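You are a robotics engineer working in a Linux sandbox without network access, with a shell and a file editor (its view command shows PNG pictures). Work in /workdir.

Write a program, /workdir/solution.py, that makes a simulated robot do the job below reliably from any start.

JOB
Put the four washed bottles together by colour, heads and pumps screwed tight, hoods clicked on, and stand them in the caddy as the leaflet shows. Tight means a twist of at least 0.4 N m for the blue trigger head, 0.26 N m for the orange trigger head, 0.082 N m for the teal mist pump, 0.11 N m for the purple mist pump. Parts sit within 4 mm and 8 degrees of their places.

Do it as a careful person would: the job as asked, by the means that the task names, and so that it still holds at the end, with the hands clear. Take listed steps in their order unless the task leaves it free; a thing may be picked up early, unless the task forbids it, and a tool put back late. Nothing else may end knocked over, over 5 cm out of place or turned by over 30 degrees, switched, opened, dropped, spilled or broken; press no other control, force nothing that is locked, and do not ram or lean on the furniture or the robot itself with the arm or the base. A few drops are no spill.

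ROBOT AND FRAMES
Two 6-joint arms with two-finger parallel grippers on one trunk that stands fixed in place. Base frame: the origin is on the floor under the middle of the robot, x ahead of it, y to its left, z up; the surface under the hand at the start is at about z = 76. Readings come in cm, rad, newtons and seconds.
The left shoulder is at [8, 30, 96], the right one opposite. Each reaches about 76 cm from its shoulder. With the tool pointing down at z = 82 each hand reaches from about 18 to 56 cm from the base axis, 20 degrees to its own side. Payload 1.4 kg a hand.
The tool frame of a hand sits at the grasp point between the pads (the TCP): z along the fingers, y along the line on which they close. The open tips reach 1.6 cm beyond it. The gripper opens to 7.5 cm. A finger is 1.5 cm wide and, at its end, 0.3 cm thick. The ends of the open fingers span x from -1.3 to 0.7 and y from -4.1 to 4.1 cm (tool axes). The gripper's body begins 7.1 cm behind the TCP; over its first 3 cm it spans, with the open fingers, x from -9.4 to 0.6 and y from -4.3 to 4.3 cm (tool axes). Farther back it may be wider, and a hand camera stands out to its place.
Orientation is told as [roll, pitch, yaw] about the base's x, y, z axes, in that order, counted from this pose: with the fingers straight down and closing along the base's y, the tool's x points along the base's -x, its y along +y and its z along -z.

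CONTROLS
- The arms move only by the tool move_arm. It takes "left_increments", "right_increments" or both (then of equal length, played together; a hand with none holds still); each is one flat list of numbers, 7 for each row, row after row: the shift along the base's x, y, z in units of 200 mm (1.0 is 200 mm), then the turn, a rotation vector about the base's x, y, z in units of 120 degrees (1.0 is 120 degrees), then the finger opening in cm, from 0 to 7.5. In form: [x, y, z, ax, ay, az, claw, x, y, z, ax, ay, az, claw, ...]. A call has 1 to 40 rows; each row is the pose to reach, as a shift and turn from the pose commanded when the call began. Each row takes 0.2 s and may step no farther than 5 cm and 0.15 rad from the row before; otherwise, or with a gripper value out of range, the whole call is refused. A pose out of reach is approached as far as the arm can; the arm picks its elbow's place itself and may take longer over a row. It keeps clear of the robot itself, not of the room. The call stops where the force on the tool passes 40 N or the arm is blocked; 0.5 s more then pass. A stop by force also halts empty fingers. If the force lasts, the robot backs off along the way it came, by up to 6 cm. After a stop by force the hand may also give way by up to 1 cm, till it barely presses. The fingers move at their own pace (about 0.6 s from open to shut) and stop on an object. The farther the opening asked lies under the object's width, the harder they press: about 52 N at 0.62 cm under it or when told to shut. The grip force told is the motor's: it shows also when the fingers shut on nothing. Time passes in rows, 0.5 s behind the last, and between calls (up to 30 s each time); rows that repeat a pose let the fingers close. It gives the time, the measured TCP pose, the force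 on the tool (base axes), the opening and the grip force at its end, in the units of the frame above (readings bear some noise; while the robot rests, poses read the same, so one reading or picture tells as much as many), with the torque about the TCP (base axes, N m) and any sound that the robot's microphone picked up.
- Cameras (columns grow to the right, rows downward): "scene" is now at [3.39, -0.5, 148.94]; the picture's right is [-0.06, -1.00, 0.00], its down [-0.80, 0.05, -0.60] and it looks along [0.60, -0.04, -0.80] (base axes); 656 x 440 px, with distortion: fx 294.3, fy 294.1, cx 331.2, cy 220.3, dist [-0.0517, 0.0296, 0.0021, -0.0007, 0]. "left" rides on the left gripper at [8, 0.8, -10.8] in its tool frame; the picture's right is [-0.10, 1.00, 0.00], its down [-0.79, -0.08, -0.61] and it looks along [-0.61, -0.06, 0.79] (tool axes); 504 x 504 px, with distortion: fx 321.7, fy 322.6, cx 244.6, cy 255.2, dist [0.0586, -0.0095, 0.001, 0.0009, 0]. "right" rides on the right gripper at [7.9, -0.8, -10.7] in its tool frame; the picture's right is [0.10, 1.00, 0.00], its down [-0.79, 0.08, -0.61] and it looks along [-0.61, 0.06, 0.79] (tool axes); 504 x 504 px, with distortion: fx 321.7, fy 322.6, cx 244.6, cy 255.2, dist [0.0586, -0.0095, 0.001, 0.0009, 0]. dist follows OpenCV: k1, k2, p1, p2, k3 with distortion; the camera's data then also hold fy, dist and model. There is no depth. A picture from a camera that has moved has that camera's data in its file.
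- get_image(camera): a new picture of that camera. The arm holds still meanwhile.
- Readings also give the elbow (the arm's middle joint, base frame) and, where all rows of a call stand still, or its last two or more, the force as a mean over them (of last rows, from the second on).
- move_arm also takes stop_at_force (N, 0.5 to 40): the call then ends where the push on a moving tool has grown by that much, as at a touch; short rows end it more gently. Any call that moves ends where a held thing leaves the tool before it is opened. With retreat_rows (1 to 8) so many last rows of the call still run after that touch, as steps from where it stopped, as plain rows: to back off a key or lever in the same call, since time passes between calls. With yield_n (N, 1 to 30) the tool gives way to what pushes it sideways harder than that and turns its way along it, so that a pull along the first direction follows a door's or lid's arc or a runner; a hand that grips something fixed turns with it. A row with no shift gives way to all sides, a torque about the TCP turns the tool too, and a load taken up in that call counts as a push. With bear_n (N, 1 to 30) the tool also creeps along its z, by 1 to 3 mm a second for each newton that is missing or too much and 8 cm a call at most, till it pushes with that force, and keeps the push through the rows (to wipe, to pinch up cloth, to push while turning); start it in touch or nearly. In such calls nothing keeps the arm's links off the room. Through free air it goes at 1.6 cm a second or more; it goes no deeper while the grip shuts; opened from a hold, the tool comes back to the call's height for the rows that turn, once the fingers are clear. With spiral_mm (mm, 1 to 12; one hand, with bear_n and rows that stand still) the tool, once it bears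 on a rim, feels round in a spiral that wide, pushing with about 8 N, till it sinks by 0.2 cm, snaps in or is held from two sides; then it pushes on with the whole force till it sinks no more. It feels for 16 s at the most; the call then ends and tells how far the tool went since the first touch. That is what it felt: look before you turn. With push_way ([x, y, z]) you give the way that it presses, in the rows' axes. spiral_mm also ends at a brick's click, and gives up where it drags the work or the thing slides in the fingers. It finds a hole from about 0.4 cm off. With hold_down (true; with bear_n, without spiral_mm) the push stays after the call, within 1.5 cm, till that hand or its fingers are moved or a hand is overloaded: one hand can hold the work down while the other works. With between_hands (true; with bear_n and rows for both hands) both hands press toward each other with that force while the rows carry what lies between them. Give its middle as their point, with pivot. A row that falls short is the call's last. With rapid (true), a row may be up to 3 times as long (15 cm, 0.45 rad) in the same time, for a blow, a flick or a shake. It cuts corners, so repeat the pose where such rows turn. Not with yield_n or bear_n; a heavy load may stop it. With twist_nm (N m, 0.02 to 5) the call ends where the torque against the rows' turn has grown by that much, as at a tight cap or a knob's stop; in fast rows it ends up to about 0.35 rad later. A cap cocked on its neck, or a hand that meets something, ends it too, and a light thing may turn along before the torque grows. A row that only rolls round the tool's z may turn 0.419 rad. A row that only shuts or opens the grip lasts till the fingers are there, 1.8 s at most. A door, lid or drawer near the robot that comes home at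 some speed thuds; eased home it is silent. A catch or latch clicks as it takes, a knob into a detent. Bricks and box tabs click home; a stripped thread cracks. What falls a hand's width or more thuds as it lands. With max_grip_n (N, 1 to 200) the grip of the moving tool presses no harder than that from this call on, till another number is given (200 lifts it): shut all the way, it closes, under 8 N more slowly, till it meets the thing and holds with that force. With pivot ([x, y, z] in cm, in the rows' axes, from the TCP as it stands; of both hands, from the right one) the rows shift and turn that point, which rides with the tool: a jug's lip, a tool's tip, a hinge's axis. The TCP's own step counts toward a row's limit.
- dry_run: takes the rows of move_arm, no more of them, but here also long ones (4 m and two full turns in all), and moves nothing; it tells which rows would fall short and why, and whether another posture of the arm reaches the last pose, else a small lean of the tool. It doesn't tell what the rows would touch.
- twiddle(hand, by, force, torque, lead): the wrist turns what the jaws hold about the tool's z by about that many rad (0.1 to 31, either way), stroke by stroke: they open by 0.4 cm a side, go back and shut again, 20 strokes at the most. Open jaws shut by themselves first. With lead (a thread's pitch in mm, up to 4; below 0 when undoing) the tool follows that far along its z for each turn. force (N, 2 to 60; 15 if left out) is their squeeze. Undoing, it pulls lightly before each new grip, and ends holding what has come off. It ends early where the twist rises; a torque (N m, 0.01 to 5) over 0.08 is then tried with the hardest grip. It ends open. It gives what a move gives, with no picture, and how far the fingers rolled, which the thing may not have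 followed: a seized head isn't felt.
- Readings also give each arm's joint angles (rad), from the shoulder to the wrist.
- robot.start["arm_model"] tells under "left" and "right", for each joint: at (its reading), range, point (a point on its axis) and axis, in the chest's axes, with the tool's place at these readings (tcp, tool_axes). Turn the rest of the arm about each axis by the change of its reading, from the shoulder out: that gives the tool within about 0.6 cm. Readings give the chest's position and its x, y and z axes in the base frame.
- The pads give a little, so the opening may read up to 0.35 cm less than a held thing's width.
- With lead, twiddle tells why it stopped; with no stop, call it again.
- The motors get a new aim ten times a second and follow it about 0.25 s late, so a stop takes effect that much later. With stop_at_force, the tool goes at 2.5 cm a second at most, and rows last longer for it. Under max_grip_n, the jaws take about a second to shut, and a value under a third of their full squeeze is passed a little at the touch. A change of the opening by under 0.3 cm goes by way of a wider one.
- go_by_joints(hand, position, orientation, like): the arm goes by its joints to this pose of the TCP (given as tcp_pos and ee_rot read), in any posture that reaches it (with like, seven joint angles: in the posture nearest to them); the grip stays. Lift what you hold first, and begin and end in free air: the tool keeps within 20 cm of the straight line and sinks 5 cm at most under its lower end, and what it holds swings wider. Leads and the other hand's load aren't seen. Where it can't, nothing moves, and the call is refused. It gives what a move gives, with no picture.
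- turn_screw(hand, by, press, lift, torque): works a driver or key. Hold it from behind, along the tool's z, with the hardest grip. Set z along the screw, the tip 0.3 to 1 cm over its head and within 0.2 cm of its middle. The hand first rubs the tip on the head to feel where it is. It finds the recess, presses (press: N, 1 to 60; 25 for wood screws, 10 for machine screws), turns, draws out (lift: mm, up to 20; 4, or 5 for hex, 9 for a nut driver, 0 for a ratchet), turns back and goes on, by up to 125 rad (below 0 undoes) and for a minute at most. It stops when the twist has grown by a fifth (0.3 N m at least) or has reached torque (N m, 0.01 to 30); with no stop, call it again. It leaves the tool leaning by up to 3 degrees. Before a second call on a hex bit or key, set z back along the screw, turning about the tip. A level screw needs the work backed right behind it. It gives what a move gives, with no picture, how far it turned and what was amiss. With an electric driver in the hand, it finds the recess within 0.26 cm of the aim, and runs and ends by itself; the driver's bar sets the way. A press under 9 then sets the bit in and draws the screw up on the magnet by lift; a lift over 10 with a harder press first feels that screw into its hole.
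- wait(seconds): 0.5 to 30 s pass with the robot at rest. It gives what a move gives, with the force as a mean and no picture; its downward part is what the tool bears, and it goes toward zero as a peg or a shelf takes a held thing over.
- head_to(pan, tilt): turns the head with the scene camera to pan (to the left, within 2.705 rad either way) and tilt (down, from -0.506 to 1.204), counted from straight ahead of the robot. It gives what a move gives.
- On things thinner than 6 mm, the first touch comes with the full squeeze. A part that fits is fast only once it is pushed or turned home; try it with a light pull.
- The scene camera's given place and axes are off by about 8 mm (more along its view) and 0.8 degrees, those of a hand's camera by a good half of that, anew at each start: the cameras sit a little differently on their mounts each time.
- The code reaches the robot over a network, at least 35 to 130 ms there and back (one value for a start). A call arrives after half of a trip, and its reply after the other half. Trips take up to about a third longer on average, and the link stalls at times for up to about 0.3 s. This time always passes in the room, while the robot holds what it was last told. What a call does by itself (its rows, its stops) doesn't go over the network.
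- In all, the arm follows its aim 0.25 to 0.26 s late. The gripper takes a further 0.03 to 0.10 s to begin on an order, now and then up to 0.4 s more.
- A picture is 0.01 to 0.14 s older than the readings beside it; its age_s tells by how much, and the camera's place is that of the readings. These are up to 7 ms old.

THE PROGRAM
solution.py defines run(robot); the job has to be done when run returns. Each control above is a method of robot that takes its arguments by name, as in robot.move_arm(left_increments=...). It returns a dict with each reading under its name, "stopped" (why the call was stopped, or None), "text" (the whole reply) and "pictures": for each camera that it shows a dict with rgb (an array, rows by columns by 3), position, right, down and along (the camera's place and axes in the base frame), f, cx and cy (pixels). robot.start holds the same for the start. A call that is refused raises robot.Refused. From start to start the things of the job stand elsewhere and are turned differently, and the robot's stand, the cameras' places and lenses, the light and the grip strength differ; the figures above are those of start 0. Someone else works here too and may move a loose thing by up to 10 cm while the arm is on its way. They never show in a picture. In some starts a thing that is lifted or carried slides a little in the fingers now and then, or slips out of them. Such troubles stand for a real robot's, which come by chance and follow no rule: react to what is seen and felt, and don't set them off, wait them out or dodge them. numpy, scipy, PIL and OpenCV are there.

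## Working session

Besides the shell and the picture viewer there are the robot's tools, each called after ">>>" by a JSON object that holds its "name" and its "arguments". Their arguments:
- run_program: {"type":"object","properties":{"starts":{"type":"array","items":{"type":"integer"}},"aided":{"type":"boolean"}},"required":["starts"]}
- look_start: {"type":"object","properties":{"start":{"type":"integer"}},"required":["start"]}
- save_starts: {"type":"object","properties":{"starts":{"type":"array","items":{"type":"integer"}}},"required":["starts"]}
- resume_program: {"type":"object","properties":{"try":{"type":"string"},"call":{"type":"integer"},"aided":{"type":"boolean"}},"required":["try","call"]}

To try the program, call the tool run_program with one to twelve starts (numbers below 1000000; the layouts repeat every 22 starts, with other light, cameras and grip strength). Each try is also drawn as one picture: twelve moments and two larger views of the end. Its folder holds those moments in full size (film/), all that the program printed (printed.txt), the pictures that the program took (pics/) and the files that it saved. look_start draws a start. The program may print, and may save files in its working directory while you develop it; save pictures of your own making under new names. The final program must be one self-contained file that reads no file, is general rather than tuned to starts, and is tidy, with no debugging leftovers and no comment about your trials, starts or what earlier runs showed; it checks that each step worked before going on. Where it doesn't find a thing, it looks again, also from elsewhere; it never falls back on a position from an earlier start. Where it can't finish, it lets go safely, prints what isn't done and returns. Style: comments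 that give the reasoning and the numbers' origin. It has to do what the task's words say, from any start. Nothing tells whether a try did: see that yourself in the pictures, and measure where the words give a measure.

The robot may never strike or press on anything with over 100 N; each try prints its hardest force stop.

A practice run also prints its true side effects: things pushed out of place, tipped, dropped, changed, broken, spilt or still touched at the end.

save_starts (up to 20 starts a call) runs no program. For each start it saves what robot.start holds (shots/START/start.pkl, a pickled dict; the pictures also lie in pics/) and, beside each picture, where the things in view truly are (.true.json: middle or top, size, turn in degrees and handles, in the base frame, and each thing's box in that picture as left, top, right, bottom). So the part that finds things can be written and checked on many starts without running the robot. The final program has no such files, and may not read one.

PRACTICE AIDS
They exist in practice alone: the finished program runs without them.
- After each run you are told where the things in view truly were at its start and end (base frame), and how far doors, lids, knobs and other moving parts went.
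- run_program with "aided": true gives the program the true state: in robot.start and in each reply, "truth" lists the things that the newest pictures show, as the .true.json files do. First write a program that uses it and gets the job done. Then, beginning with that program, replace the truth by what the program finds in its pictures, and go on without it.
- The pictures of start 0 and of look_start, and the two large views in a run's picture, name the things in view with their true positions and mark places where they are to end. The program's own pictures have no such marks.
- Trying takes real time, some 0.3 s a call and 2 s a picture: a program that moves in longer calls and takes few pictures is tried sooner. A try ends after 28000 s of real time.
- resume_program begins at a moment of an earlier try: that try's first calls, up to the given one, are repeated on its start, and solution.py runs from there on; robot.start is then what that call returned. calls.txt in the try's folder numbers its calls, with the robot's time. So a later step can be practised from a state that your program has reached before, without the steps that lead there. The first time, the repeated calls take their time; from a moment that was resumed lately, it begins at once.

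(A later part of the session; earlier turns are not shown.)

```bash
cd /workdir; cat src/f_cell.py src/g_track.py
```

```text
# ---------------------------------------------------------------------------------------------
# The robot and what is known of the things round it
# ---------------------------------------------------------------------------------------------

FULL_OPEN = 7.5
PARKED = np.array([-0.9, -0.2, 1.7, 1.0, 1.57, 0.0])  # raised and swung aside, off the scene camera's view
# The plate that carries the arms, with the margin that the robot keeps from it, both shoulders
# and the camera mast, in the base frame.
PLATE = (17.4, 86.2)  # its front and its top
TRUNK = Shape([Solid(box((-12, PLATE[0]), (-45, 45), (70, PLATE[1])))]
              + [Solid(lathe([(radius, 70), (radius, top)], centre, 10))
                 for centre, radius, top in (((6, 30), 7, 101), ((6, -30), 7, 101), ((-3, 0), 7, 160))])
# The finger racks fill the foot of a hand camera's picture from side to side.
FINGER_RACKS = Shape([Solid(box((-9, 1), (-12, 12), (-9, -6.3)))])


class Thing:
    """A loose part. A bottle's kinds grow as further parts go on it."""

    def __init__(self, colour, kind):
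        self.colour, self.kinds = colour, (kind,)
        self.pose = None
        self.missing, self.inspected, self.tight = True, False, False

    def __str__(self):
        return f"{self.colour} {'bottle' if len(self.kinds) > 1 else self.kinds[0]}"

    @property
    def shape(self):
        return model(self.colour, self.kinds, self.tight)

    @property
    def middle(self):
        return at(self.pose, self.shape.centre)

    @property
    def standing(self):
        return self.pose[2, 2] > 0.99

    @property
    def round(self):
        return 'head' not in self.kinds


class Arm(Calibration):
    def __init__(self, hand, base):
        super().__init__(hand, base)
        self.claw = FULL_OPEN  # the opening last asked for
        self.held = self.grip = None  # the thing in the fingers and its pose in the tool frame
        self.pick = None  # the grasp that the fingers are in or about to take
        self.refuge = None  # while the hand is among things: a pose that it can go straight back to

    def read(self, reply):
        def value(name):
            return np.array(reply[f'{self.hand}_{name}'], float)
        self.reading = pose(value('tcp_pos'), Rotation.from_euler('xyz', value('ee_rot')).as_matrix()) @ TOOL_DOWN
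        self.q = np.delete(value('joint angles'), 2)
        self.opening = float(value('opening'))
        self.force, self.torque = value('ft_force'), value('torque')
        self.moved_to(self.q)
        self.locate()

    def locate(self):
        self.pose = self.tool(self.q)
        if self.held:
            self.held.pose = self.pose @ self.grip

    def shapes(self, q=None, opening=None):
        """The arm as an obstacle."""
        joints, T = self.body(self.q if q is None else q)
        motor = joints[3] + np.outer([3.5, 9], self.motor_way(joints))
        links = [(joints[0], joints[1], 4.5), (joints[1], joints[2], 4), (joints[2], joints[3], 3.8), (*motor, 3.8)]
        found = [(rod(round(norm(b - a)), radius), pose(a, swing(UP, unit(b - a)))) for a, b, radius in links]
        return found + fingers(T, self.opening if opening is None else opening) + [(PALM, T), (CAMERA_BODY[self.hand], T)]

    def motor_way(self, joints):
        """The side bend's motor stands off the wrist point along that joint's axis."""
        across = unit(np.cross(joints[..., 1, :] - joints[..., 0, :], joints[..., 2, :] - joints[..., 1, :]))
        return np.cross(unit(joints[..., 3, :] - joints[..., 2, :]), across)


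@lru_cache(None)
def rod(length, radius):
    return Shape([Solid(lathe([(radius, -1), (radius, length + 1)], sides=8))])


class Cell:
    """Moves the arms, takes pictures, and keeps the poses of arms and things in the kit frame."""

    def __init__(self, robot):
        self.robot = robot
        self.things = [Thing(colour, kind) for colour, closure in CLOSURE.items()
                       for kind in ('body', closure, 'hood')[:3 if closure == 'pump' else 2]]
        self.mats = dict.fromkeys(('scene', *SIDE), np.float32([0.16, -0.29, 4.3]))  # each camera's last view of the mat
        self.heard = ''
        self.wary = False  # something is lost, and may stand anywhere
        self.arms = {hand: Arm(hand, HOME) for hand in SIDE}
        self.read(robot.start)

    def read(self, reply):
        self.reply, self.heard = reply, self.heard + reply['text'].partition('heard:')[2]
        for arm in self.arms.values():
            arm.read(reply)
        for arm in self.arms.values():
            if arm.held and arm.opening < min(0.5, arm.pick.width - 0.45):
                thing, arm.held = arm.held, None
                thing.missing = True
                raise Failed(f'the {thing} slipped out of the fingers')

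    def note(self, *what):  # DEV
        pass  # DEV

    def other(self, arm):
        return self.arms[OTHER[arm.hand]]

    def free_arms(self):
        return [arm for arm in self.arms.values() if not arm.held]

    def holder(self, thing):
        return next((arm for arm in self.arms.values() if arm.held is thing), None)

    def part(self, colour, kind):
        """That part, or None once it is on its bottle."""
        return next((t for t in self.things if (t.colour, t.kinds[0]) == (colour, kind)), None)

    @property
    def base(self):
        return self.arms['left'].base

    def loose(self, *without):
        return [(t.shape, t.pose) for t in self.things if t.pose is not None and t not in without]

    def move(self, arm, steps, **options):
        """One call of move_arm; each of the steps is a shift in cm and a turn in rad."""
        rows = np.c_[np.array(steps) / np.repeat([20, 120 * DEG], 3), np.full(len(steps), arm.claw)]
        try:
            reply = self.robot.move_arm(**{f'{arm.hand}_increments': rows.ravel().tolist()}, **options)
        except self.robot.Refused as reason:
            raise Failed(f'the robot refused a move: {reason}')
        self.read(reply)

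    def play(self, arm, postures, **options):
        """Runs through postures, one a row. Returns why the robot stopped, or None."""
        poses = forward(arm.hand, postures)
        while len(poses):
            # A call ends before half a turn, where its rotation vectors would flip.
            steps = step_between(arm.reading, poses[:40], arm.reading[:3, 3])
            count = int(np.argmax(np.r_[norm(steps[:, 3:], axis=1) > 2.9, True]))
            self.move(arm, steps[:count], **options)
            if self.reply['stopped'] or 'out of reach' in self.reply['text']:
                return self.reply['stopped'] or 'out of reach'
            poses = poses[count:]

    def follow(self, arm, path, speed=1.0, **options):
        """Follows a dense path of postures. At speed 1 a row goes 3.5 cm or 0.12 rad, well inside
        the rows' limits; the first and last rows are shorter, so as not to fling what is held."""
        path = np.vstack([arm.q, path])
        T = forward(arm.hand, path)
        turns = norm(rotvec(T[1:, :3, :3] @ np.swapaxes(T[:-1, :3, :3], 1, 2)), axis=1)
        effort = np.max([norm(np.diff(T[:, :3, 3], axis=0), axis=1) / 3.5, turns / 0.12,
                         abs(np.diff(path, axis=0)).max(1) / 0.16], 0)
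        effort = np.r_[0, np.cumsum(effort + 1e-9)] / speed
        steps = np.r_[0.5, np.ones(max(0, int(np.ceil(effort[-1])) - 1)), 0.5]
        stops = np.cumsum(steps) / steps.sum() * effort[-1]
        return self.play(arm, np.transpose([np.interp(stops, effort, joint) for joint in path.T]), **options)

    def line(self, arm, T, speed=0.35, **options):
        """Moves the tool straight to T."""
        path = arm.posture(blend(arm.pose, T, np.linspace(0, 1, 25)[1:]))
        if leeway(path).min() < min(0, leeway(arm.q)) - 0.02:
            raise Failed(f'the {arm.hand} arm cannot go straight there')
        return self.follow(arm, path, speed, **options)

    def settle(self, arm, T, tolerance=0.1, point=(0, 0, 0)):
        """The soft joints stop short; rows count from the last command, so asking for the rest
        helps. A joint that breaks loose tends to overshoot, hence not all of the rest. What counts
        is the place of a point given in the tool frame."""
        for part in (0.9, 0.7, 0.7, 0.7):
            pivot = at(arm.pose, point)
            error = step_between(arm.pose, T, pivot)
            if norm(error[:3]) < tolerance and norm(error[3:]) < 0.8 * DEG:
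                break
            self.line(arm, nudged(arm.pose, part * error, pivot))

    def jaws(self, arm, opening, force=200):
        arm.claw = float(np.clip(opening, 0, FULL_OPEN))
        self.move(arm, [[0] * 6], max_grip_n=force)

    def picture(self, camera):
        return self.robot.get_image(camera=camera)['pictures'][camera]

    def hand_view(self, arm):
        """A picture from a hand. The furniture in it tells where that hand truly is."""
        view = View(self.picture(arm.hand), arm.pose @ arm.mount)
        tool = inv(arm.mount)
        view.robot = [(s, T, 0.12) for s, T in fingers(tool, arm.opening) + [(PALM, tool), (FINGER_RACKS, tool)]]
        blockers = [(s, T, 0.2) for s, T in self.loose() + self.other(arm).shapes()]
        pivot = arm.pose[:3, 3]
        doubt = 1.5 * arm.doubt(arm.q, pivot)
        tries = 4 if np.trace(doubt[:3, :3]) > 0.3 else 1
        fit = max((Fit([view], LANDMARKS, pivot, doubt, blockers) for _ in range(tries)), key=lambda f: f.support)
        if fit.support > 0.6 and fit.count > 50:
            arm.learn(arm.q, inv(fit.move) @ arm.pose, fit.weight / 2, pivot)
            arm.locate()
        view.pose = arm.pose @ arm.mount
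        self.dress(view, [self.other(arm)])
        self.mats[arm.hand] = view.find_mat([(s, T, 0.3) for s, T in FURNITURE + self.loose()], self.mats[arm.hand])
        return view

    def dress(self, view, arms):
        """Notes which parts of the robot stand in a view's way."""
        view.robot += [(s, inv(view.pose) @ T, 0.3) for arm in arms for s, T in arm.shapes()]

    def scene_view(self):
        picture = self.picture('scene')
        view = View(picture, self.base @ camera_pose(picture))
        self.dress(view, self.arms.values())
        blockers = [(s, T, 0.2) for s, T in self.loose()]
        fit = max((Fit([view], LANDMARKS, view.pose[:3, 3], spread(0.8, 0.8), blockers) for _ in range(2)),
                  key=lambda f: f.support)
        if fit.support > 0.6:
            view.pose = inv(fit.move) @ view.pose
        self.mats['scene'] = view.find_mat([(s, T, 0.3) for s, T in FURNITURE + self.loose()], self.mats['scene'])
        return view

    def find_kit(self):
        """Finds the caddy and its surroundings anywhere in front of the robot, and so the robot's
        place in the kit frame. The bench is level, which leaves x, y and the turn."""
        picture = self.picture('scene')
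        view = View(picture, camera_pose(picture))
        self.dress(view, self.arms.values())
        best = None
        for x, y in itertools.product((42, 49, 56), (-19, -12, -5, 2, 9)):
            kit = pose([x, y, 0])
            for cover in (spread([3, 3, 0.6], [0.6, 0.6, 2]), spread(0.6, 0.6)):
                fit = Fit([view], [(s, kit @ T) for s, T in LANDMARKS], at(kit, 78 * UP), cover)
                kit = fit.move @ kit
            if best is None or fit.support > best[0]:
                best = fit.support, kit
        if best[0] < 0.7:
            return False
        camera = inv(best[1]) @ view.pose
        turn = spin(2, rotvec(best[1][:3, :3].T)[2])
        base = shifted(turn, (camera[:3, 3] - at(turn, view.pose[:3, 3])) * [1, 1, 0])
        self.arms = {hand: Arm(hand, base) for hand in SIDE}
        self.read(self.reply)
        return True

    def find_fingers(self, arm):
        """A hand camera sits up to a centimetre from its nominal place; the open fingers show how."""
        view = View(self.picture(arm.hand), MOUNT[arm.hand])
        roots = [(Shape([Solid(box((-9.4, 1.5), (-9, 9), (-9, -5)))]), HOME, 0)]
        fit = max((Fit([view], fingers(HOME, arm.opening), view.pose[:3, 3], spread(0.45, 0.4), roots, 3)
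                   for _ in range(4)), key=lambda f: f.support)
        arm.mount = inv(fit.move) @ view.pose
        return fit.support > 0.85


# ---------------------------------------------------------------------------------------------
# Keeping track of things that have been found
# ---------------------------------------------------------------------------------------------

def without_spin(thing, cover):
    """A round thing's turn about its own axis does not show, so a fit shall leave it alone."""
    keep = np.eye(6)
    if thing.round:
        keep[3:, 3:] -= 0.99 * np.outer(thing.pose[:3, 2], thing.pose[:3, 2])
    return keep @ cover @ keep.T


def resting(thing, shift, turn):
    """Covariance for a thing that may have moved along its support, but hardly off it."""
    if abs(thing.pose[2, 2]) > 0.995:
        return spread([shift, shift, 0.06], [0.7, 0.7, turn])
    return spread([shift, shift, 0.15], [turn / 2, turn / 2, turn])


def level(thing):
    """What stands on mat, bench or the caddy's floor is truly upright and at that height."""
    floor = CADDY_FLOOR if in_caddy(thing.pose) else ground(thing.middle)
    if thing.standing and thing.kinds[0] not in TUBE and abs(thing.pose[2, 3] - floor) < 0.6:
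        thing.pose = pose([*thing.middle[:2], floor], swing(thing.pose[:3, 2], UP) @ thing.pose[:3, :3])


def refit(cell, thing, views, cover, tries=2, least=0.65):
    """Moves a thing's noted pose to where the views show it. False if they do not show it there."""
    blockers = [(s, T, 0.03) for s, T in FURNITURE + cell.loose(thing)]
    cover = without_spin(thing, cover)
    fit = max((Fit(views, [(thing.shape, thing.pose)], thing.middle, cover, blockers, 3) for _ in range(tries)),
              key=lambda f: f.support)
    cell.note('fit', thing, views, fit)
    T = fit.move @ thing.pose
    if fit.count < 20 or fit.support < least or all(agreement(cell, view, thing, T) < 0.2 for view in views):
        return False
    thing.pose, thing.missing = T, False
    return True


def agreement(cell, view, thing, T):
    """How much of its colour a view shows where a thing at pose T has it; 1 if too little of that is
    in sight. At the right pose this is above 0.25, and nearly always above 0.5."""
    towards = at(inv(T), view.pose[:3, 3]) - thing.shape.centre
    points, white, _ = (table[np.argmax(SIDES @ towards)] for table in looks(thing.shape))
    points = carry(T, points[~white])
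    seen = view.shows(points, [(s, A, 0.3) for s, A in FURNITURE + cell.loose(thing) + [(TRAY, TRAY_POSE)]])
    if seen.sum() < 8 or seen.mean() < 0.4:
        return 1.0
    return lookup(view.paint(thing.colour), view.project(points[seen])[0]).mean()


def check(cell, view):
    """Notes the things that a view shows to be gone from their places."""
    for thing in cell.things:
        if thing.pose is not None and not cell.holder(thing) and agreement(cell, view, thing, thing.pose) < 0.2:
            thing.missing = True
            cell.note('text', thing, 'MISSING')
    return view


def look(cell, arm):
    return check(cell, cell.hand_view(arm))


def see_resting(cell, arm, thing, view):
    """Finds a thing that should rest about where it is noted; failing that, looks a little wider."""
    level(thing)
    doubt = arm.doubt(arm.q, thing.middle)
    if not (refit(cell, thing, [view], resting(thing, 0.3, 4) + doubt, least=0.75)
            or refit(cell, thing, [view], resting(thing, 0.7, 10) + doubt, 4)):
        thing.missing = True
        raise Failed(f'the {thing} is not where it was')
    thing.inspected = True


def see_held(cell, arm, view):
    """Flat pads fix a thing sideways, but it can slide along them and swivel between them."""
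    thing = arm.held
    axes = np.kron(np.eye(2), arm.pose[:3, :3])
    axes[:3, 3:] = np.cross(arm.pose[:3, :3].T, thing.middle - arm.pose[:3, 3]).T
    for slide, swivel, tries, least in ((0.2, 4, 2, 0.8), (0.6, 14, 5, 0.68)):
        cover = axes @ spread([slide, 0.05, slide], [1, swivel, 1]) @ axes.T
        cover[3:, 3:] += np.outer(thing.pose[:3, 2], thing.pose[:3, 2]) * (0.6 * swivel * DEG) ** 2
        if refit(cell, thing, [view], cover, tries, least):
            arm.grip = inv(arm.pose) @ thing.pose
            return True
    return False


def inspect(cell, thing):
    """What lies is seen from close by and from two sides before a grasp is chosen for it."""
    if thing.standing or thing.inspected:
        return
    views = []
    for _ in range(2):
        points = carry(thing.pose, thing.shape.skin(1.5))
        views += filter(None, [look_at(cell, cell.free_arms(), points, 19, views, [thing])])
    if views and not refit(cell, thing, views, spread(0.35, 5), 3):
        thing.missing = True
        raise Failed(f'the {thing} is not where it was')
    thing.inspected = True


def find_missing(cell):
    """Looks for what is gone from its place: from the head, then round where it was, then elsewhere."""
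    lost = [thing for thing in cell.things if thing.missing]
    if not lost:
        return
    hints = [thing.middle for thing in lost if thing.pose is not None]
    for thing in lost:
        thing.pose = None
    cell.wary = True
    try:
        park(cell, *cell.arms.values())
        views = [check(cell, cell.scene_view())]
        for x, y, _ in hints[:2]:
            views += filter(None, [look_at(cell, cell.free_arms(), area((x - 9, x + 9), (y - 9, y + 9)), 27, views)])
    finally:
        cell.wary = False
    survey(cell, [thing for thing in cell.things if thing.missing], views)
```

```bash
cd /workdir; cat src/g_plan.py
```

```text
# ---------------------------------------------------------------------------------------------
# Room for an arm, and ways through it
# ---------------------------------------------------------------------------------------------

@lru_cache(None)
def probes(hand):
    """Points over a hand, the way each moves as the fingers open, and the margin each keeps.
    They lie closest at the fingertips; the margin grows with their spacing."""
    groups = [(PALM.skin(1.5), 0), (CAMERA_BODY[hand].skin(1.2), 0)]
    for side, shape in FINGERS.items():
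        groups += [(solid.skin(spacing), side) for solid, spacing in zip(shape.solids, (0.4, 0.8, 1.2))]
    points = np.vstack([p for p, _ in groups])
    sides = np.concatenate([np.full(len(p), side) for p, side in groups])
    return points, np.outer(sides, [0, 0.5, 0]), np.clip(-0.07 * (points[:, 2] + 1), 0, 0.7)


def hand_points(hand, T, opening):
    points, slide, margin = probes(hand)
    return carry(T, points + np.multiply.outer(opening, slide)), margin


def gaps(points, obstacles, reach, floor=True):
    flat = points.reshape(-1, 3)
    found = np.minimum(flat[:, 2] - ground(flat, 0.2), reach) if floor else np.full(len(flat), float(reach))
    low, high = flat.min(0) - reach, flat.max(0) + reach
    for shape, T in obstacles:
        corners = carry(T, shape.corners)
        if (corners.max(0) > low).all() and (corners.min(0) < high).all():
            found = np.minimum(found, shape.gap(T, flat, reach))
    return found.reshape(points.shape[:-1])


def clearance(arm, q, opening, obstacles, load=None):
    """The least distance, up to 2 cm, of the arm from obstacles and bench in each of the postures q.
    load is a held shape with its pose in the tool frame."""
    joints, T = arm.body(q)
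    points, margin = hand_points(arm.hand, T, opening)
    least = np.minimum((gaps(points, obstacles, 2.7) - margin).min(-1), off_trunk(arm, q, opening))
    # Balls stand for the wrist, the motor beside it and the forearm.
    wrist, bend, elbow = joints[:, 3], joints[:, 2], joints[:, 1]
    balls = [wrist + k * arm.motor_way(joints) for k in (0, 4, 6.5)] + [(wrist + bend) / 2 + 4 * arm.motor_way(joints)]
    balls += [bend + k * (elbow - bend) for k in (0, 0.2, 0.4, 0.6)]
    least = np.minimum(least, gaps(np.stack(balls, 1), obstacles, 6.3).min(-1) - 4.3)
    if load:
        least = np.minimum(least, gaps(carry(T @ load[1], load[0].skin(0.7)), obstacles, 2).min(-1))
    return np.minimum(least, 2)


def extremes(T, opening):
    """The outermost corners of fingers and camera: enough for quick tests of many tool poses."""
    corners = np.array([[-0.6, 0.2, 1.4], [0.7, 0.2, 1.4], [-9.5, 2.4, -6], [0.8, 2.4, -6]])
    corners = corners + np.multiply.outer(opening, [[0, 0.5, 0]])
    camera = [[x, y, z] for x, z in ((10.1, -11.2), (8.7, -9.3), (7.9, -12.9)) for y in (-2, 2)]
    camera = np.broadcast_to(camera, corners.shape[:-2] + (6, 3))
    return carry(T, np.concatenate([corners, corners * [1, -1, 1], camera], -2))


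def above_bench(T, opening):
    points = extremes(T, opening)
    return (points[..., 2] - ground(points)).min(-1)


def off_trunk(arm, q, opening):
    """The robot keeps off itself by its own readings, so this test does without the calibration."""
    return gaps(extremes(forward(arm.hand, q), opening), [(TRUNK, HOME)], 2, False).min(-1)


def densely(waypoints):
    """A path through postures in steps of about a centimetre at the hand."""
    return np.vstack([np.linspace(a, b, int(norm((b - a) * [45, 45, 35, 25, 18, 10])) + 2)
                      for a, b in zip(waypoints, waypoints[1:])])


def find_path(arm, start, goal, opening, obstacles, load=None):
    """A clear way between two postures: straight if it can be, else lifted by as little as will
    do, else by way of a random posture. Near its ends it may be as tight as they are."""
    def clear(waypoints):
        path = densely(waypoints)
        count = np.arange(len(path))
        need = np.minimum(1.2, np.minimum(ends[0] + 0.08 * count, ends[1] + 0.08 * count[::-1]) - 0.15)
        for part in (count[3::6], count):
            if len(part) and (clearance(arm, path[part], opening, obstacles, load) < need[part]).any():
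                return None
        return path

    def raised(q, height):
        for back in np.linspace(0, 1, 6):  # the higher it goes, the less far the arm reaches
            T = arm.tool(q)
            inward = unit((arm.body(q)[0][0] - T[:3, 3]) * [1, 1, 0])
            lifted = arm.posture(shifted(T, height * (UP + back * inward)))
            if leeway(lifted) > 0.05:
                return lifted
        return q + [0, -0.02 * height, 0, 0, 0, 0]

    def choices():
        yield [start, goal]
        for height in (3, 6, 10, 15):
            first, last, middle = (raised(q, height) for q in (start, goal, (start + goal) / 2))
            yield from ([start, middle, goal], [start, first, goal], [start, last, goal],
                        [start, first, last, goal], [start, first, raised((first + last) / 2, 5), last, goal])
        for k in range(150):
            first, last = raised(start, RNG.uniform(0, 14)), raised(goal, RNG.uniform(0, 14))
            middle = first + RNG.uniform(0.2, 0.8) * (last - first) + RNG.normal(0, 0.15 + k / 400, 6)
            if leeway(middle) > 0.05:
                yield [start, first, middle, last, goal] if k % 3 else [start, middle, goal]

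    ends = clearance(arm, np.array([start, goal]), opening, obstacles, load)
    return next((path for path in map(clear, choices()) if path is not None), None)


# As high as a finished bottle or a head in the rack stands.
UNKNOWN = Shape([Solid(box(BENCH_X, BENCH_Y, (BENCH_TOP, 92.5)))])


def surroundings(cell, arm, *without):
    return FIXTURES + cell.loose(arm.held, *without) + cell.other(arm).shapes() + [(UNKNOWN, HOME)] * cell.wary


def travel(cell, arm, goal):
    load = (arm.held.shape, arm.grip) if arm.held else None
    path = find_path(arm, arm.q, goal, arm.opening, surroundings(cell, arm), load)
    if path is None:
        raise Failed(f'no clear way for the {arm.hand} arm')
    arm.refuge = None
    stopped = cell.follow(arm, path, 0.7 if load else 1)
    if stopped:
        raise Failed(f'the {arm.hand} arm stopped on its way: {stopped}')


def retreat(cell, arm):
    """Takes a hand back from among things, letting go of whatever it has not properly taken."""
    if arm.pick and not arm.held:
        cell.jaws(arm, max(arm.pick.opening, arm.opening))
        arm.pick = None
    refuge, arm.refuge = arm.refuge, None
    if refuge is not None:
        cell.line(arm, refuge, stop_at_force=25)


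def park(cell, *arms):
    for arm in arms:
        if abs(arm.q - PARKED).max() > 0.1:
            travel(cell, arm, PARKED)


# ---------------------------------------------------------------------------------------------
# Choosing a grasp that works both where a thing is and where it is to go
# ---------------------------------------------------------------------------------------------

BACK = 4.5  # the straight part of an approach or retreat


class Grasps:
    """Random grasps round the axis of a shape at pose T: tool (the tool's pose in the shape's
    frame), the width between the pads, the opening to come in with, and a merit. They keep off
    the bench there and at some pose of the goal. A grasp's lean is the angle between the fingers
    and the way down the axis."""

    def __init__(self, shape, T, count, goal=None, handles=None):
        usable = [h for h in shape.handles if handles is None or h[0] in handles]
        chosen = RNG.integers(len(usable), size=count)
        what, low, high, self.width = (np.array(column)[chosen] for column in zip(*usable))
        self.opening = np.minimum(self.width + RNG.choice([0.6, 0.9, 1.4, 2.2], count), FULL_OPEN)
        z, way = RNG.uniform(low, high), RNG.choice([-1, 1], count)
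        if abs(T[2, 2]) < 0.7:  # on a lying thing the fingers close about level and come from above
            turn = np.arctan2(T[2, 1], T[2, 0]) + RNG.normal(size=count) * RNG.choice([0.06, 0.4], count)
            lean = np.arccos(T[2, 2]) + RNG.uniform(-1.4, 1.4, count)
        else:
            turn = RNG.uniform(0, 2 * np.pi, count)
            lean = RNG.uniform(0, 2, count) * (RNG.random(count) > 0.04) + (np.pi - 2) * (T[2, 2] < 0)
        turn = np.where(what == 'shroud', np.round(turn / np.pi) * np.pi, turn)
        lean = lean * (goal is None or not goal.from_above)
        contact = np.c_[RNG.uniform(-0.7, 0.1, count) * abs(np.sin(lean)), np.zeros(count), RNG.uniform(-1.2, 0.9, count)]
        self.tool = (pose(np.outer(z, UP)) @ spin(2, turn) @ spin(1, lean) @ spin(2, np.pi * (way < 0))
                     @ TOOL_DOWN @ pose(-contact))
        # Few grasps on a low thing clear the bench by chance, so the pads slide up till they do.
        for rest in [T] + ([goal.poses[RNG.integers(len(goal.poses), size=count)]] if goal else []):
            placed = rest @ self.tool
            short = np.clip(RNG.uniform(0.22, 0.45, count) - above_bench(placed, self.opening), 0, 3)
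            self.tool = self.tool @ pose(short[:, None] * placed[:, 2, :3] * [1, 0, 1])
        # A round handle touches a pad along a line. The longer that is, the less the thing can
        # swivel; the deeper inside the pad, the less a small error matters.
        line = self.tool[:, 2, 3:] + np.linspace(-2.4, 2.4, 25)
        x, _, ahead = np.moveaxis(carry(inv(self.tool), line[..., None] * UP), -1, 0)
        depth = np.min([1.4 - ahead, 0.7 - x, 0.77 * (x + 0.6) + 0.64 * (1.4 - ahead), x + 1.9, ahead + 2.6], 0)
        depth[(line < low[:, None]) | (line > high[:, None])] = 0
        length, depth = 0.2 * (depth > 0.1).sum(1), depth.max(1)
        self.merit = (0.6 * np.minimum(length, 2.2) + 2.5 * np.minimum(depth, 0.7)
                      - (what == 'neck') - (what == 'tube') * (1.5 - 0.2 * z))
        self.what, self.twists = what, (lean == 0) & (what == ('collar' if shape.round else 'shroud'))
        self.keep((length > 0.7) & (depth > 0.35))

    def keep(self, which):
        for name, column in vars(self).items():
            setattr(self, name, column[which])

    def fits(self, hand, shape, i):
        """How far the open fingers stay from the rest of the thing on their way in; below zero
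        if they would hit it, or shut on anything but the handle."""
        def least(T, opening):
            points, margin = hand_points(hand, T, opening)
            return (gaps(points, [(shape, HOME)], 1.5, False) - margin / 2).min(-1)
        found = np.min([least(backed(self.tool[i], back), self.opening[i]) for back in (0, 1.2, 2.8)], 0)
        return np.where(least(self.tool[i], self.width[i] + 0.2) < -0.03, -1, found)


def backed(T, by):
    return T @ pose([0, 0, -by])


def lift_needed(cell, thing, T):
    """How far a thing at pose T has to rise to come free, or None if something is over it."""
    if thing.kinds[0] in TUBE and T[2, 2] > 0.98 and T[2, 3] > 83:
        return TUBE[thing.kinds[0]] + 0.9  # it hangs by its tube in a rack or a neck
    if thing.kinds[0] == 'body' and in_caddy(T):
        return 5.0
    skin = carry(T, thing.shape.skin(0.4))
    rising = gaps(skin + np.arange(0, 13, 0.4)[:, None, None] * UP, FIXTURES + cell.loose(thing), 1, False)
    # It may brush along what it touches now, and a light touch on the way only nudges it.
    if (rising >= np.minimum(rising[0] - 0.1, 0)).all():
        return 3.0


def reachable(arm, T, opening, lift):
    """Leeway of the arm at tool poses T, backed off from them and lifted; -1 if the hand would
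    meet the bench or the robot's own plate."""
    found = np.where(above_bench(T, opening) > 0.2, 9.0, -1)
    for other in (lambda A: A, lambda A: backed(A, BACK), lambda A: shifted(A, lift * UP)):
        i = np.flatnonzero(found > 0.03)
        poses = other(T[i])
        x, _, z = np.moveaxis(extremes(inv(arm.base) @ poses, opening[i]), -1, 0)
        off_plate = ((x > PLATE[0] + 0.3) | (z > PLATE[1] + 0.3)).all(-1)
        found[i] = np.where(off_plate, np.minimum(found[i], leeway(arm.posture(poses))), -1)
    return found


def room(arm, T, opening, width, lift, obstacles):
    """Clearance of the open hand coming in to T, and of the shut one as it lifts."""
    found = np.full(len(T), 2.0)
    stages = [(backed(T, back), opening) for back in (0, 1.5, 3, BACK)]
    stages += [(shifted(T, by * UP), width) for by in np.linspace(0, lift, int(lift / 1.6) + 2)[1:]]
    for poses, jaws in stages:
        i = np.flatnonzero(found > 0.1)
        if len(i):
            found[i] = np.minimum(found[i], clearance(arm, arm.posture(poses[i]), jaws[i], obstacles))
    return found


def comfort(leeways, gap):
    return 5 * np.minimum(leeways, 0.3) + 4 * np.minimum(gap, 0.4) + 0.7 * np.minimum(gap, 1)


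class Pick:
    """One way to take a thing, and perhaps to put it somewhere."""

    def __init__(self, arm, grasps, i, lift, merit):
        self.arm, self.lift, self.merit, self.goal = arm, lift, merit, None
        for name in ('tool', 'width', 'opening', 'what', 'twists'):
            setattr(self, name, getattr(grasps, name)[i])


def batches(order, size=120, most=2400):
    return [order[k:k + size] for k in range(0, min(len(order), most), size)]


def find_picks(arm, shape, T, lift, obstacles, grasps, wanted=60):
    """The best grasps that can take a shape from pose T."""
    if not len(grasps.tool):
        return []
    tools, picks = T @ grasps.tool, []
    leeways = reachable(arm, tools, grasps.opening, lift)
    order = np.argsort(-(grasps.merit + comfort(leeways, above_bench(tools, grasps.opening)) + RNG.uniform(0, 1, len(tools))))
    for i in batches(order[leeways[order] > 0.06]):
        i = i[clearance(arm, arm.posture(tools[i]), grasps.opening[i], obstacles) > 0.1]
        if len(i):
            gap = grasps.fits(arm.hand, shape, i)
            i, gap = i[gap > 0.15], gap[gap > 0.15]
        if len(i):
            gap = np.minimum(gap, room(arm, tools[i], grasps.opening[i], grasps.width[i], lift, obstacles))
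            picks += [Pick(arm, grasps, k, lift, grasps.merit[k] + comfort(leeways[k], g)) for k, g in zip(i, gap) if g > 0.12]
        if len(picks) >= wanted:
            break
    return sorted(picks, key=lambda p: -p.merit)


class Goal:
    """Poses at any of which a thing may be set down from drop cm above, a merit for each, whether
    the work there needs the fingers straight from above, and the merit of a grasp that can twist."""

    def __init__(self, poses, drop, merits=0.0, from_above=False, twisting=0.0):
        self.poses, self.drop, self.from_above, self.twisting = poses.reshape(-1, 4, 4), drop, from_above, twisting
        self.merits = np.zeros(len(self.poses)) + merits


def turned(T, count=24):
    """The poses T, each turned about its own z in even steps."""
    return (T.reshape(-1, 1, 4, 4) @ spin(2, np.arange(count) * 2 * np.pi / count)).reshape(-1, 4, 4)


def find_places(picks, goal, obstacles, least=1.0):
    """For each of one arm's picks, the best pose of the goal that it can set the thing at, and that
    one's merit. least scales the margins that are asked for."""
    arm = picks[0].arm
    tools, openings, widths = (np.array([getattr(p, name) for p in picks]) for name in ('tool', 'opening', 'width'))
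    T = (goal.poses[None] @ tools[:, None]).reshape(-1, 4, 4)
    grasp, place = np.divmod(np.arange(len(T)), len(goal.poses))
    leeways = reachable(arm, T, openings[grasp], goal.drop)
    order = np.argsort(-(comfort(leeways, 0) + goal.merits[place] + RNG.uniform(0, 1, len(T))))
    best, merits = np.zeros(len(tools), int), np.full(len(tools), -np.inf)
    for k, i in enumerate(batches(order[leeways[order] > 0.06 * least])):
        if k > 5 and merits.max() > -np.inf:
            break
        for j, gap in zip(i, room(arm, T[i], openings[grasp[i]], widths[grasp[i]], goal.drop, obstacles)):
            merit = comfort(leeways[j], gap) + goal.merits[place[j]]
            if gap > 0.2 * least and merit > merits[grasp[j]]:
                best[grasp[j]], merits[grasp[j]] = place[j], merit
    return goal.poses[best], merits


def serving(arm, grasps, poses, lift):
    """For each of some poses of a thing and each grasp, the arm's leeway there."""
    T = (poses[:, None] @ grasps.tool).reshape(-1, 4, 4)
    return reachable(arm, T, np.tile(grasps.opening, len(poses)), lift).reshape(len(poses), -1)


def keep_serving(arm, grasps, goal, obstacles):
    """Grasps that reach none of a sample of the goal's poses are not worth a closer look."""
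    grasps.keep(np.arange(min(len(grasps.tool), 90000 // min(len(goal.poses), 24))))
    if len(grasps.tool):
        some = goal.poses[RNG.permutation(len(goal.poses))[:90000 // len(grasps.tool)]]
        there = serving(arm, grasps, some, goal.drop).max(0)
        grasps.merit += 3 * np.minimum(there, 0.3) + goal.twisting * grasps.twists
        grasps.keep(there > 0.06)
    if len(goal.poses) == 1 and len(grasps.tool):
        grasps.keep(clearance(arm, arm.posture(goal.poses[0] @ grasps.tool), grasps.opening, obstacles) > 0.15)


def find_transfer(cell, thing, lift, goal):
    """The best Pick, with its goal pose, that takes a thing to the goal in one grasp, or None."""
    obstacles, found = FIXTURES + cell.loose(thing), []
    for arm in cell.free_arms() if len(goal.poses) else ():
        grasps = Grasps(thing.shape, thing.pose, 30000, goal)
        grasps.keep(reachable(arm, thing.pose @ grasps.tool, grasps.opening, lift) > 0.06)
        keep_serving(arm, grasps, goal, obstacles)
        picks = find_picks(arm, thing.shape, thing.pose, lift, obstacles, grasps)
        for pick, place, merit in zip(picks, *find_places(picks, goal, obstacles)) if picks else ():
            pick.goal, pick.merit = place, pick.merit + merit
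            found += [pick] * bool(merit > -np.inf)
    return max(found, key=lambda p: p.merit, default=None)


def find_route(cell, thing, goal):
    """The first Pick on a thing's way to the goal, and whether it leads right there. Failing
    that it leads to a place from which one more grasp does, or two more."""
    lift = lift_needed(cell, thing, thing.pose)
    for regrasps in range(3 if lift else 0):
        goal = stopovers(cell, thing, goal) if regrasps else goal
        pick = find_transfer(cell, thing, lift, goal)
        if pick:
            return pick, not regrasps
    return None, False


def find_place(cell, arm, goal):
    """The best pose of the goal for what an arm holds, or None."""
    arm.pick.tool = inv(arm.grip)
    if len(goal.poses) and (not goal.from_above or angle(-arm.grip[:3, 2], UP) < 0.25):
        place, merit = find_places([arm.pick], goal, FIXTURES + cell.loose(arm.held), least=0.4)
        return place[0] if merit[0] > -np.inf else None


def on_mat(cell, thing, count, attitudes):
    """Random poses on the mat, each with one of some attitudes (tilt and roll in degrees), and
    how far each stays from everything else."""
    tilt, roll = np.transpose(np.array(attitudes)[RNG.integers(len(attitudes), size=count)]) * DEG
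    T = laid(thing.shape, np.c_[RNG.uniform(*zip(MAT_X, MAT_Y, (-np.pi, np.pi)), (count, 3)), tilt, roll, np.zeros(count)])
    # What lies may roll a little, so it stays farther from the mat's edge.
    corners, border = carry(T, thing.shape.corners[::3]), np.where(tilt > 0.1, 2.5, 0.5)
    T = T[ground(corners, -border[:, None]).min(1) == MAT_TOP]
    points = carry(T, thing.shape.skin(1.5))
    gap = np.minimum(gaps(points, FIXTURES + cell.loose(thing), 5, False), gaps(points, [(TRUNK, cell.base)], 5, False))
    # Under a rack there is room, but no way in from above.
    gap = np.minimum(gap, gaps(points * [1, 1, 0] + 84.2 * UP, [(PUMP_RACK, HOME), (HEAD_RACK, pose(-2.2 * UP))], 5, False)).min(1)
    return T[gap > 1.5], gap[gap > 1.5]


def attitudes(thing):
    """How a thing rests by itself on the mat, as tilt and roll. A round one keeps its present roll."""
    roll = np.arctan2(thing.pose[2, 1], -thing.pose[2, 0]) / DEG
    if thing.kinds[0] in TUBE:
        return [(99, roll)] if thing.round else [(102, -90), (102, 90)]
    return [(0, 0), (90, roll)] if thing.round else [(0, 0), (90, -90), (90, 90)]


def stopovers(cell, thing, goal=None):
    """Places to set a thing down from which a new grasp takes it on to the goal, the better the
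    more easily. Standing is better than lying, since it cannot roll."""
    T, gap = on_mat(cell, thing, 1500, attitudes(thing))
    T, gap = T[:250], gap[:250]
    merits = 0.4 * gap + 3 * np.maximum(T[:, 2, 2], 0) - 0.02 * norm(T[:, :3, 3] - thing.middle, axis=1)
    onward = np.full(len(T), float(goal is None))
    for arm in cell.arms.values() if goal and len(goal.poses) else ():
        for lying in np.unique(T[:, 2, :3].round(3), axis=0):
            alike = np.flatnonzero(norm(T[:, 2, :3] - lying, axis=1) < 0.01)
            grasps = Grasps(thing.shape, T[alike[0]], 6000, goal)
            grasps.keep(above_bench(T[alike[0]] @ grasps.tool, grasps.opening) > 0.2)
            keep_serving(arm, grasps, goal, FIXTURES + cell.loose(thing))
            grasps.keep(np.argsort(-grasps.merit - RNG.uniform(0, 2, len(grasps.tool)))[:400])
            if len(grasps.tool):
                grasps.keep((grasps.fits(arm.hand, thing.shape, slice(None)) > 0.2) & (grasps.what != 'tube'))
            if len(grasps.tool):
                ease = serving(arm, grasps, T[alike], 3)
                onward[alike] = np.maximum(onward[alike], (ease > 0.1).any(1) + np.minimum((ease > 0.2).mean(1), 0.3) * 4)
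    return Goal(T[onward > 0], 3, (merits + 3 * onward)[onward > 0])


TOP_GRASP = {'pump': LOOSE['pump'] + 0.7, 'head': LOOSE['head'] + 4.4}  # the TCP above a bottle's bottom
MAT_STROKE = 3.4  # most of the wrist's roll


def unrolled(arm, T, grip):
    """Poses of a thing held with that grip, turned about its axis till the wrist's roll is in mid-range."""
    for _ in range(2):
        T = T @ spin(2, -SIDE[arm.hand] * arm.posture(T @ inv(grip))[..., 5])
    return T


def stations(cell, bottle):
    """The best places to stand a bottle at for work from straight above, by either hand through
    a whole stroke. Where it stands now counts among them if it is good enough."""
    T, gap = on_mat(cell, bottle, 900, [(0, 0)])
    obstacles = FIXTURES + cell.loose(bottle)
    stays = bottle.standing and abs(bottle.pose[2, 3] - ground(bottle.middle)) < 0.3 and not cell.holder(bottle)
    if stays:
        T, gap = np.r_[[bottle.pose], T], np.r_[gaps(carry(bottle.pose, bottle.shape.skin(1.5)), obstacles, 5, False).min(), gap]
    grip = inv(pose(TOP_GRASP[CLOSURE[bottle.colour]] * UP) @ TOOL_DOWN)
    merits = np.full(len(T), -np.inf)
    for arm in cell.arms.values():
        tools = unrolled(arm, T, grip)[:, None] @ spin(2, np.linspace(-1, 1, 5) * MAT_STROKE / 2) @ inv(grip)
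        ease = np.minimum(leeway(arm.posture(tools)), leeway(arm.posture(backed(tools, BACK + 1.5)))).min(1)
        i = np.flatnonzero(ease > 0.1)[:120]
        if len(i):
            free = clearance(arm, arm.posture(tools[i].reshape(-1, 4, 4)), 4.5, obstacles).reshape(len(i), -1).min(1)
            merit = 10 * np.minimum(ease[i], 0.25) + free + 0.3 * gap[i] - 0.03 * abs(T[i, 1, 3] + 3)
            merits[i] = np.maximum(merits[i], np.where(free > 0.8, merit, -np.inf))
    stays = stays and merits[0] > max(merits.max() - 1.2, 0)
    best = np.flatnonzero(merits > max(merits.max() - 1, 0))[:16]
    return stays, T[best], merits[best]
```

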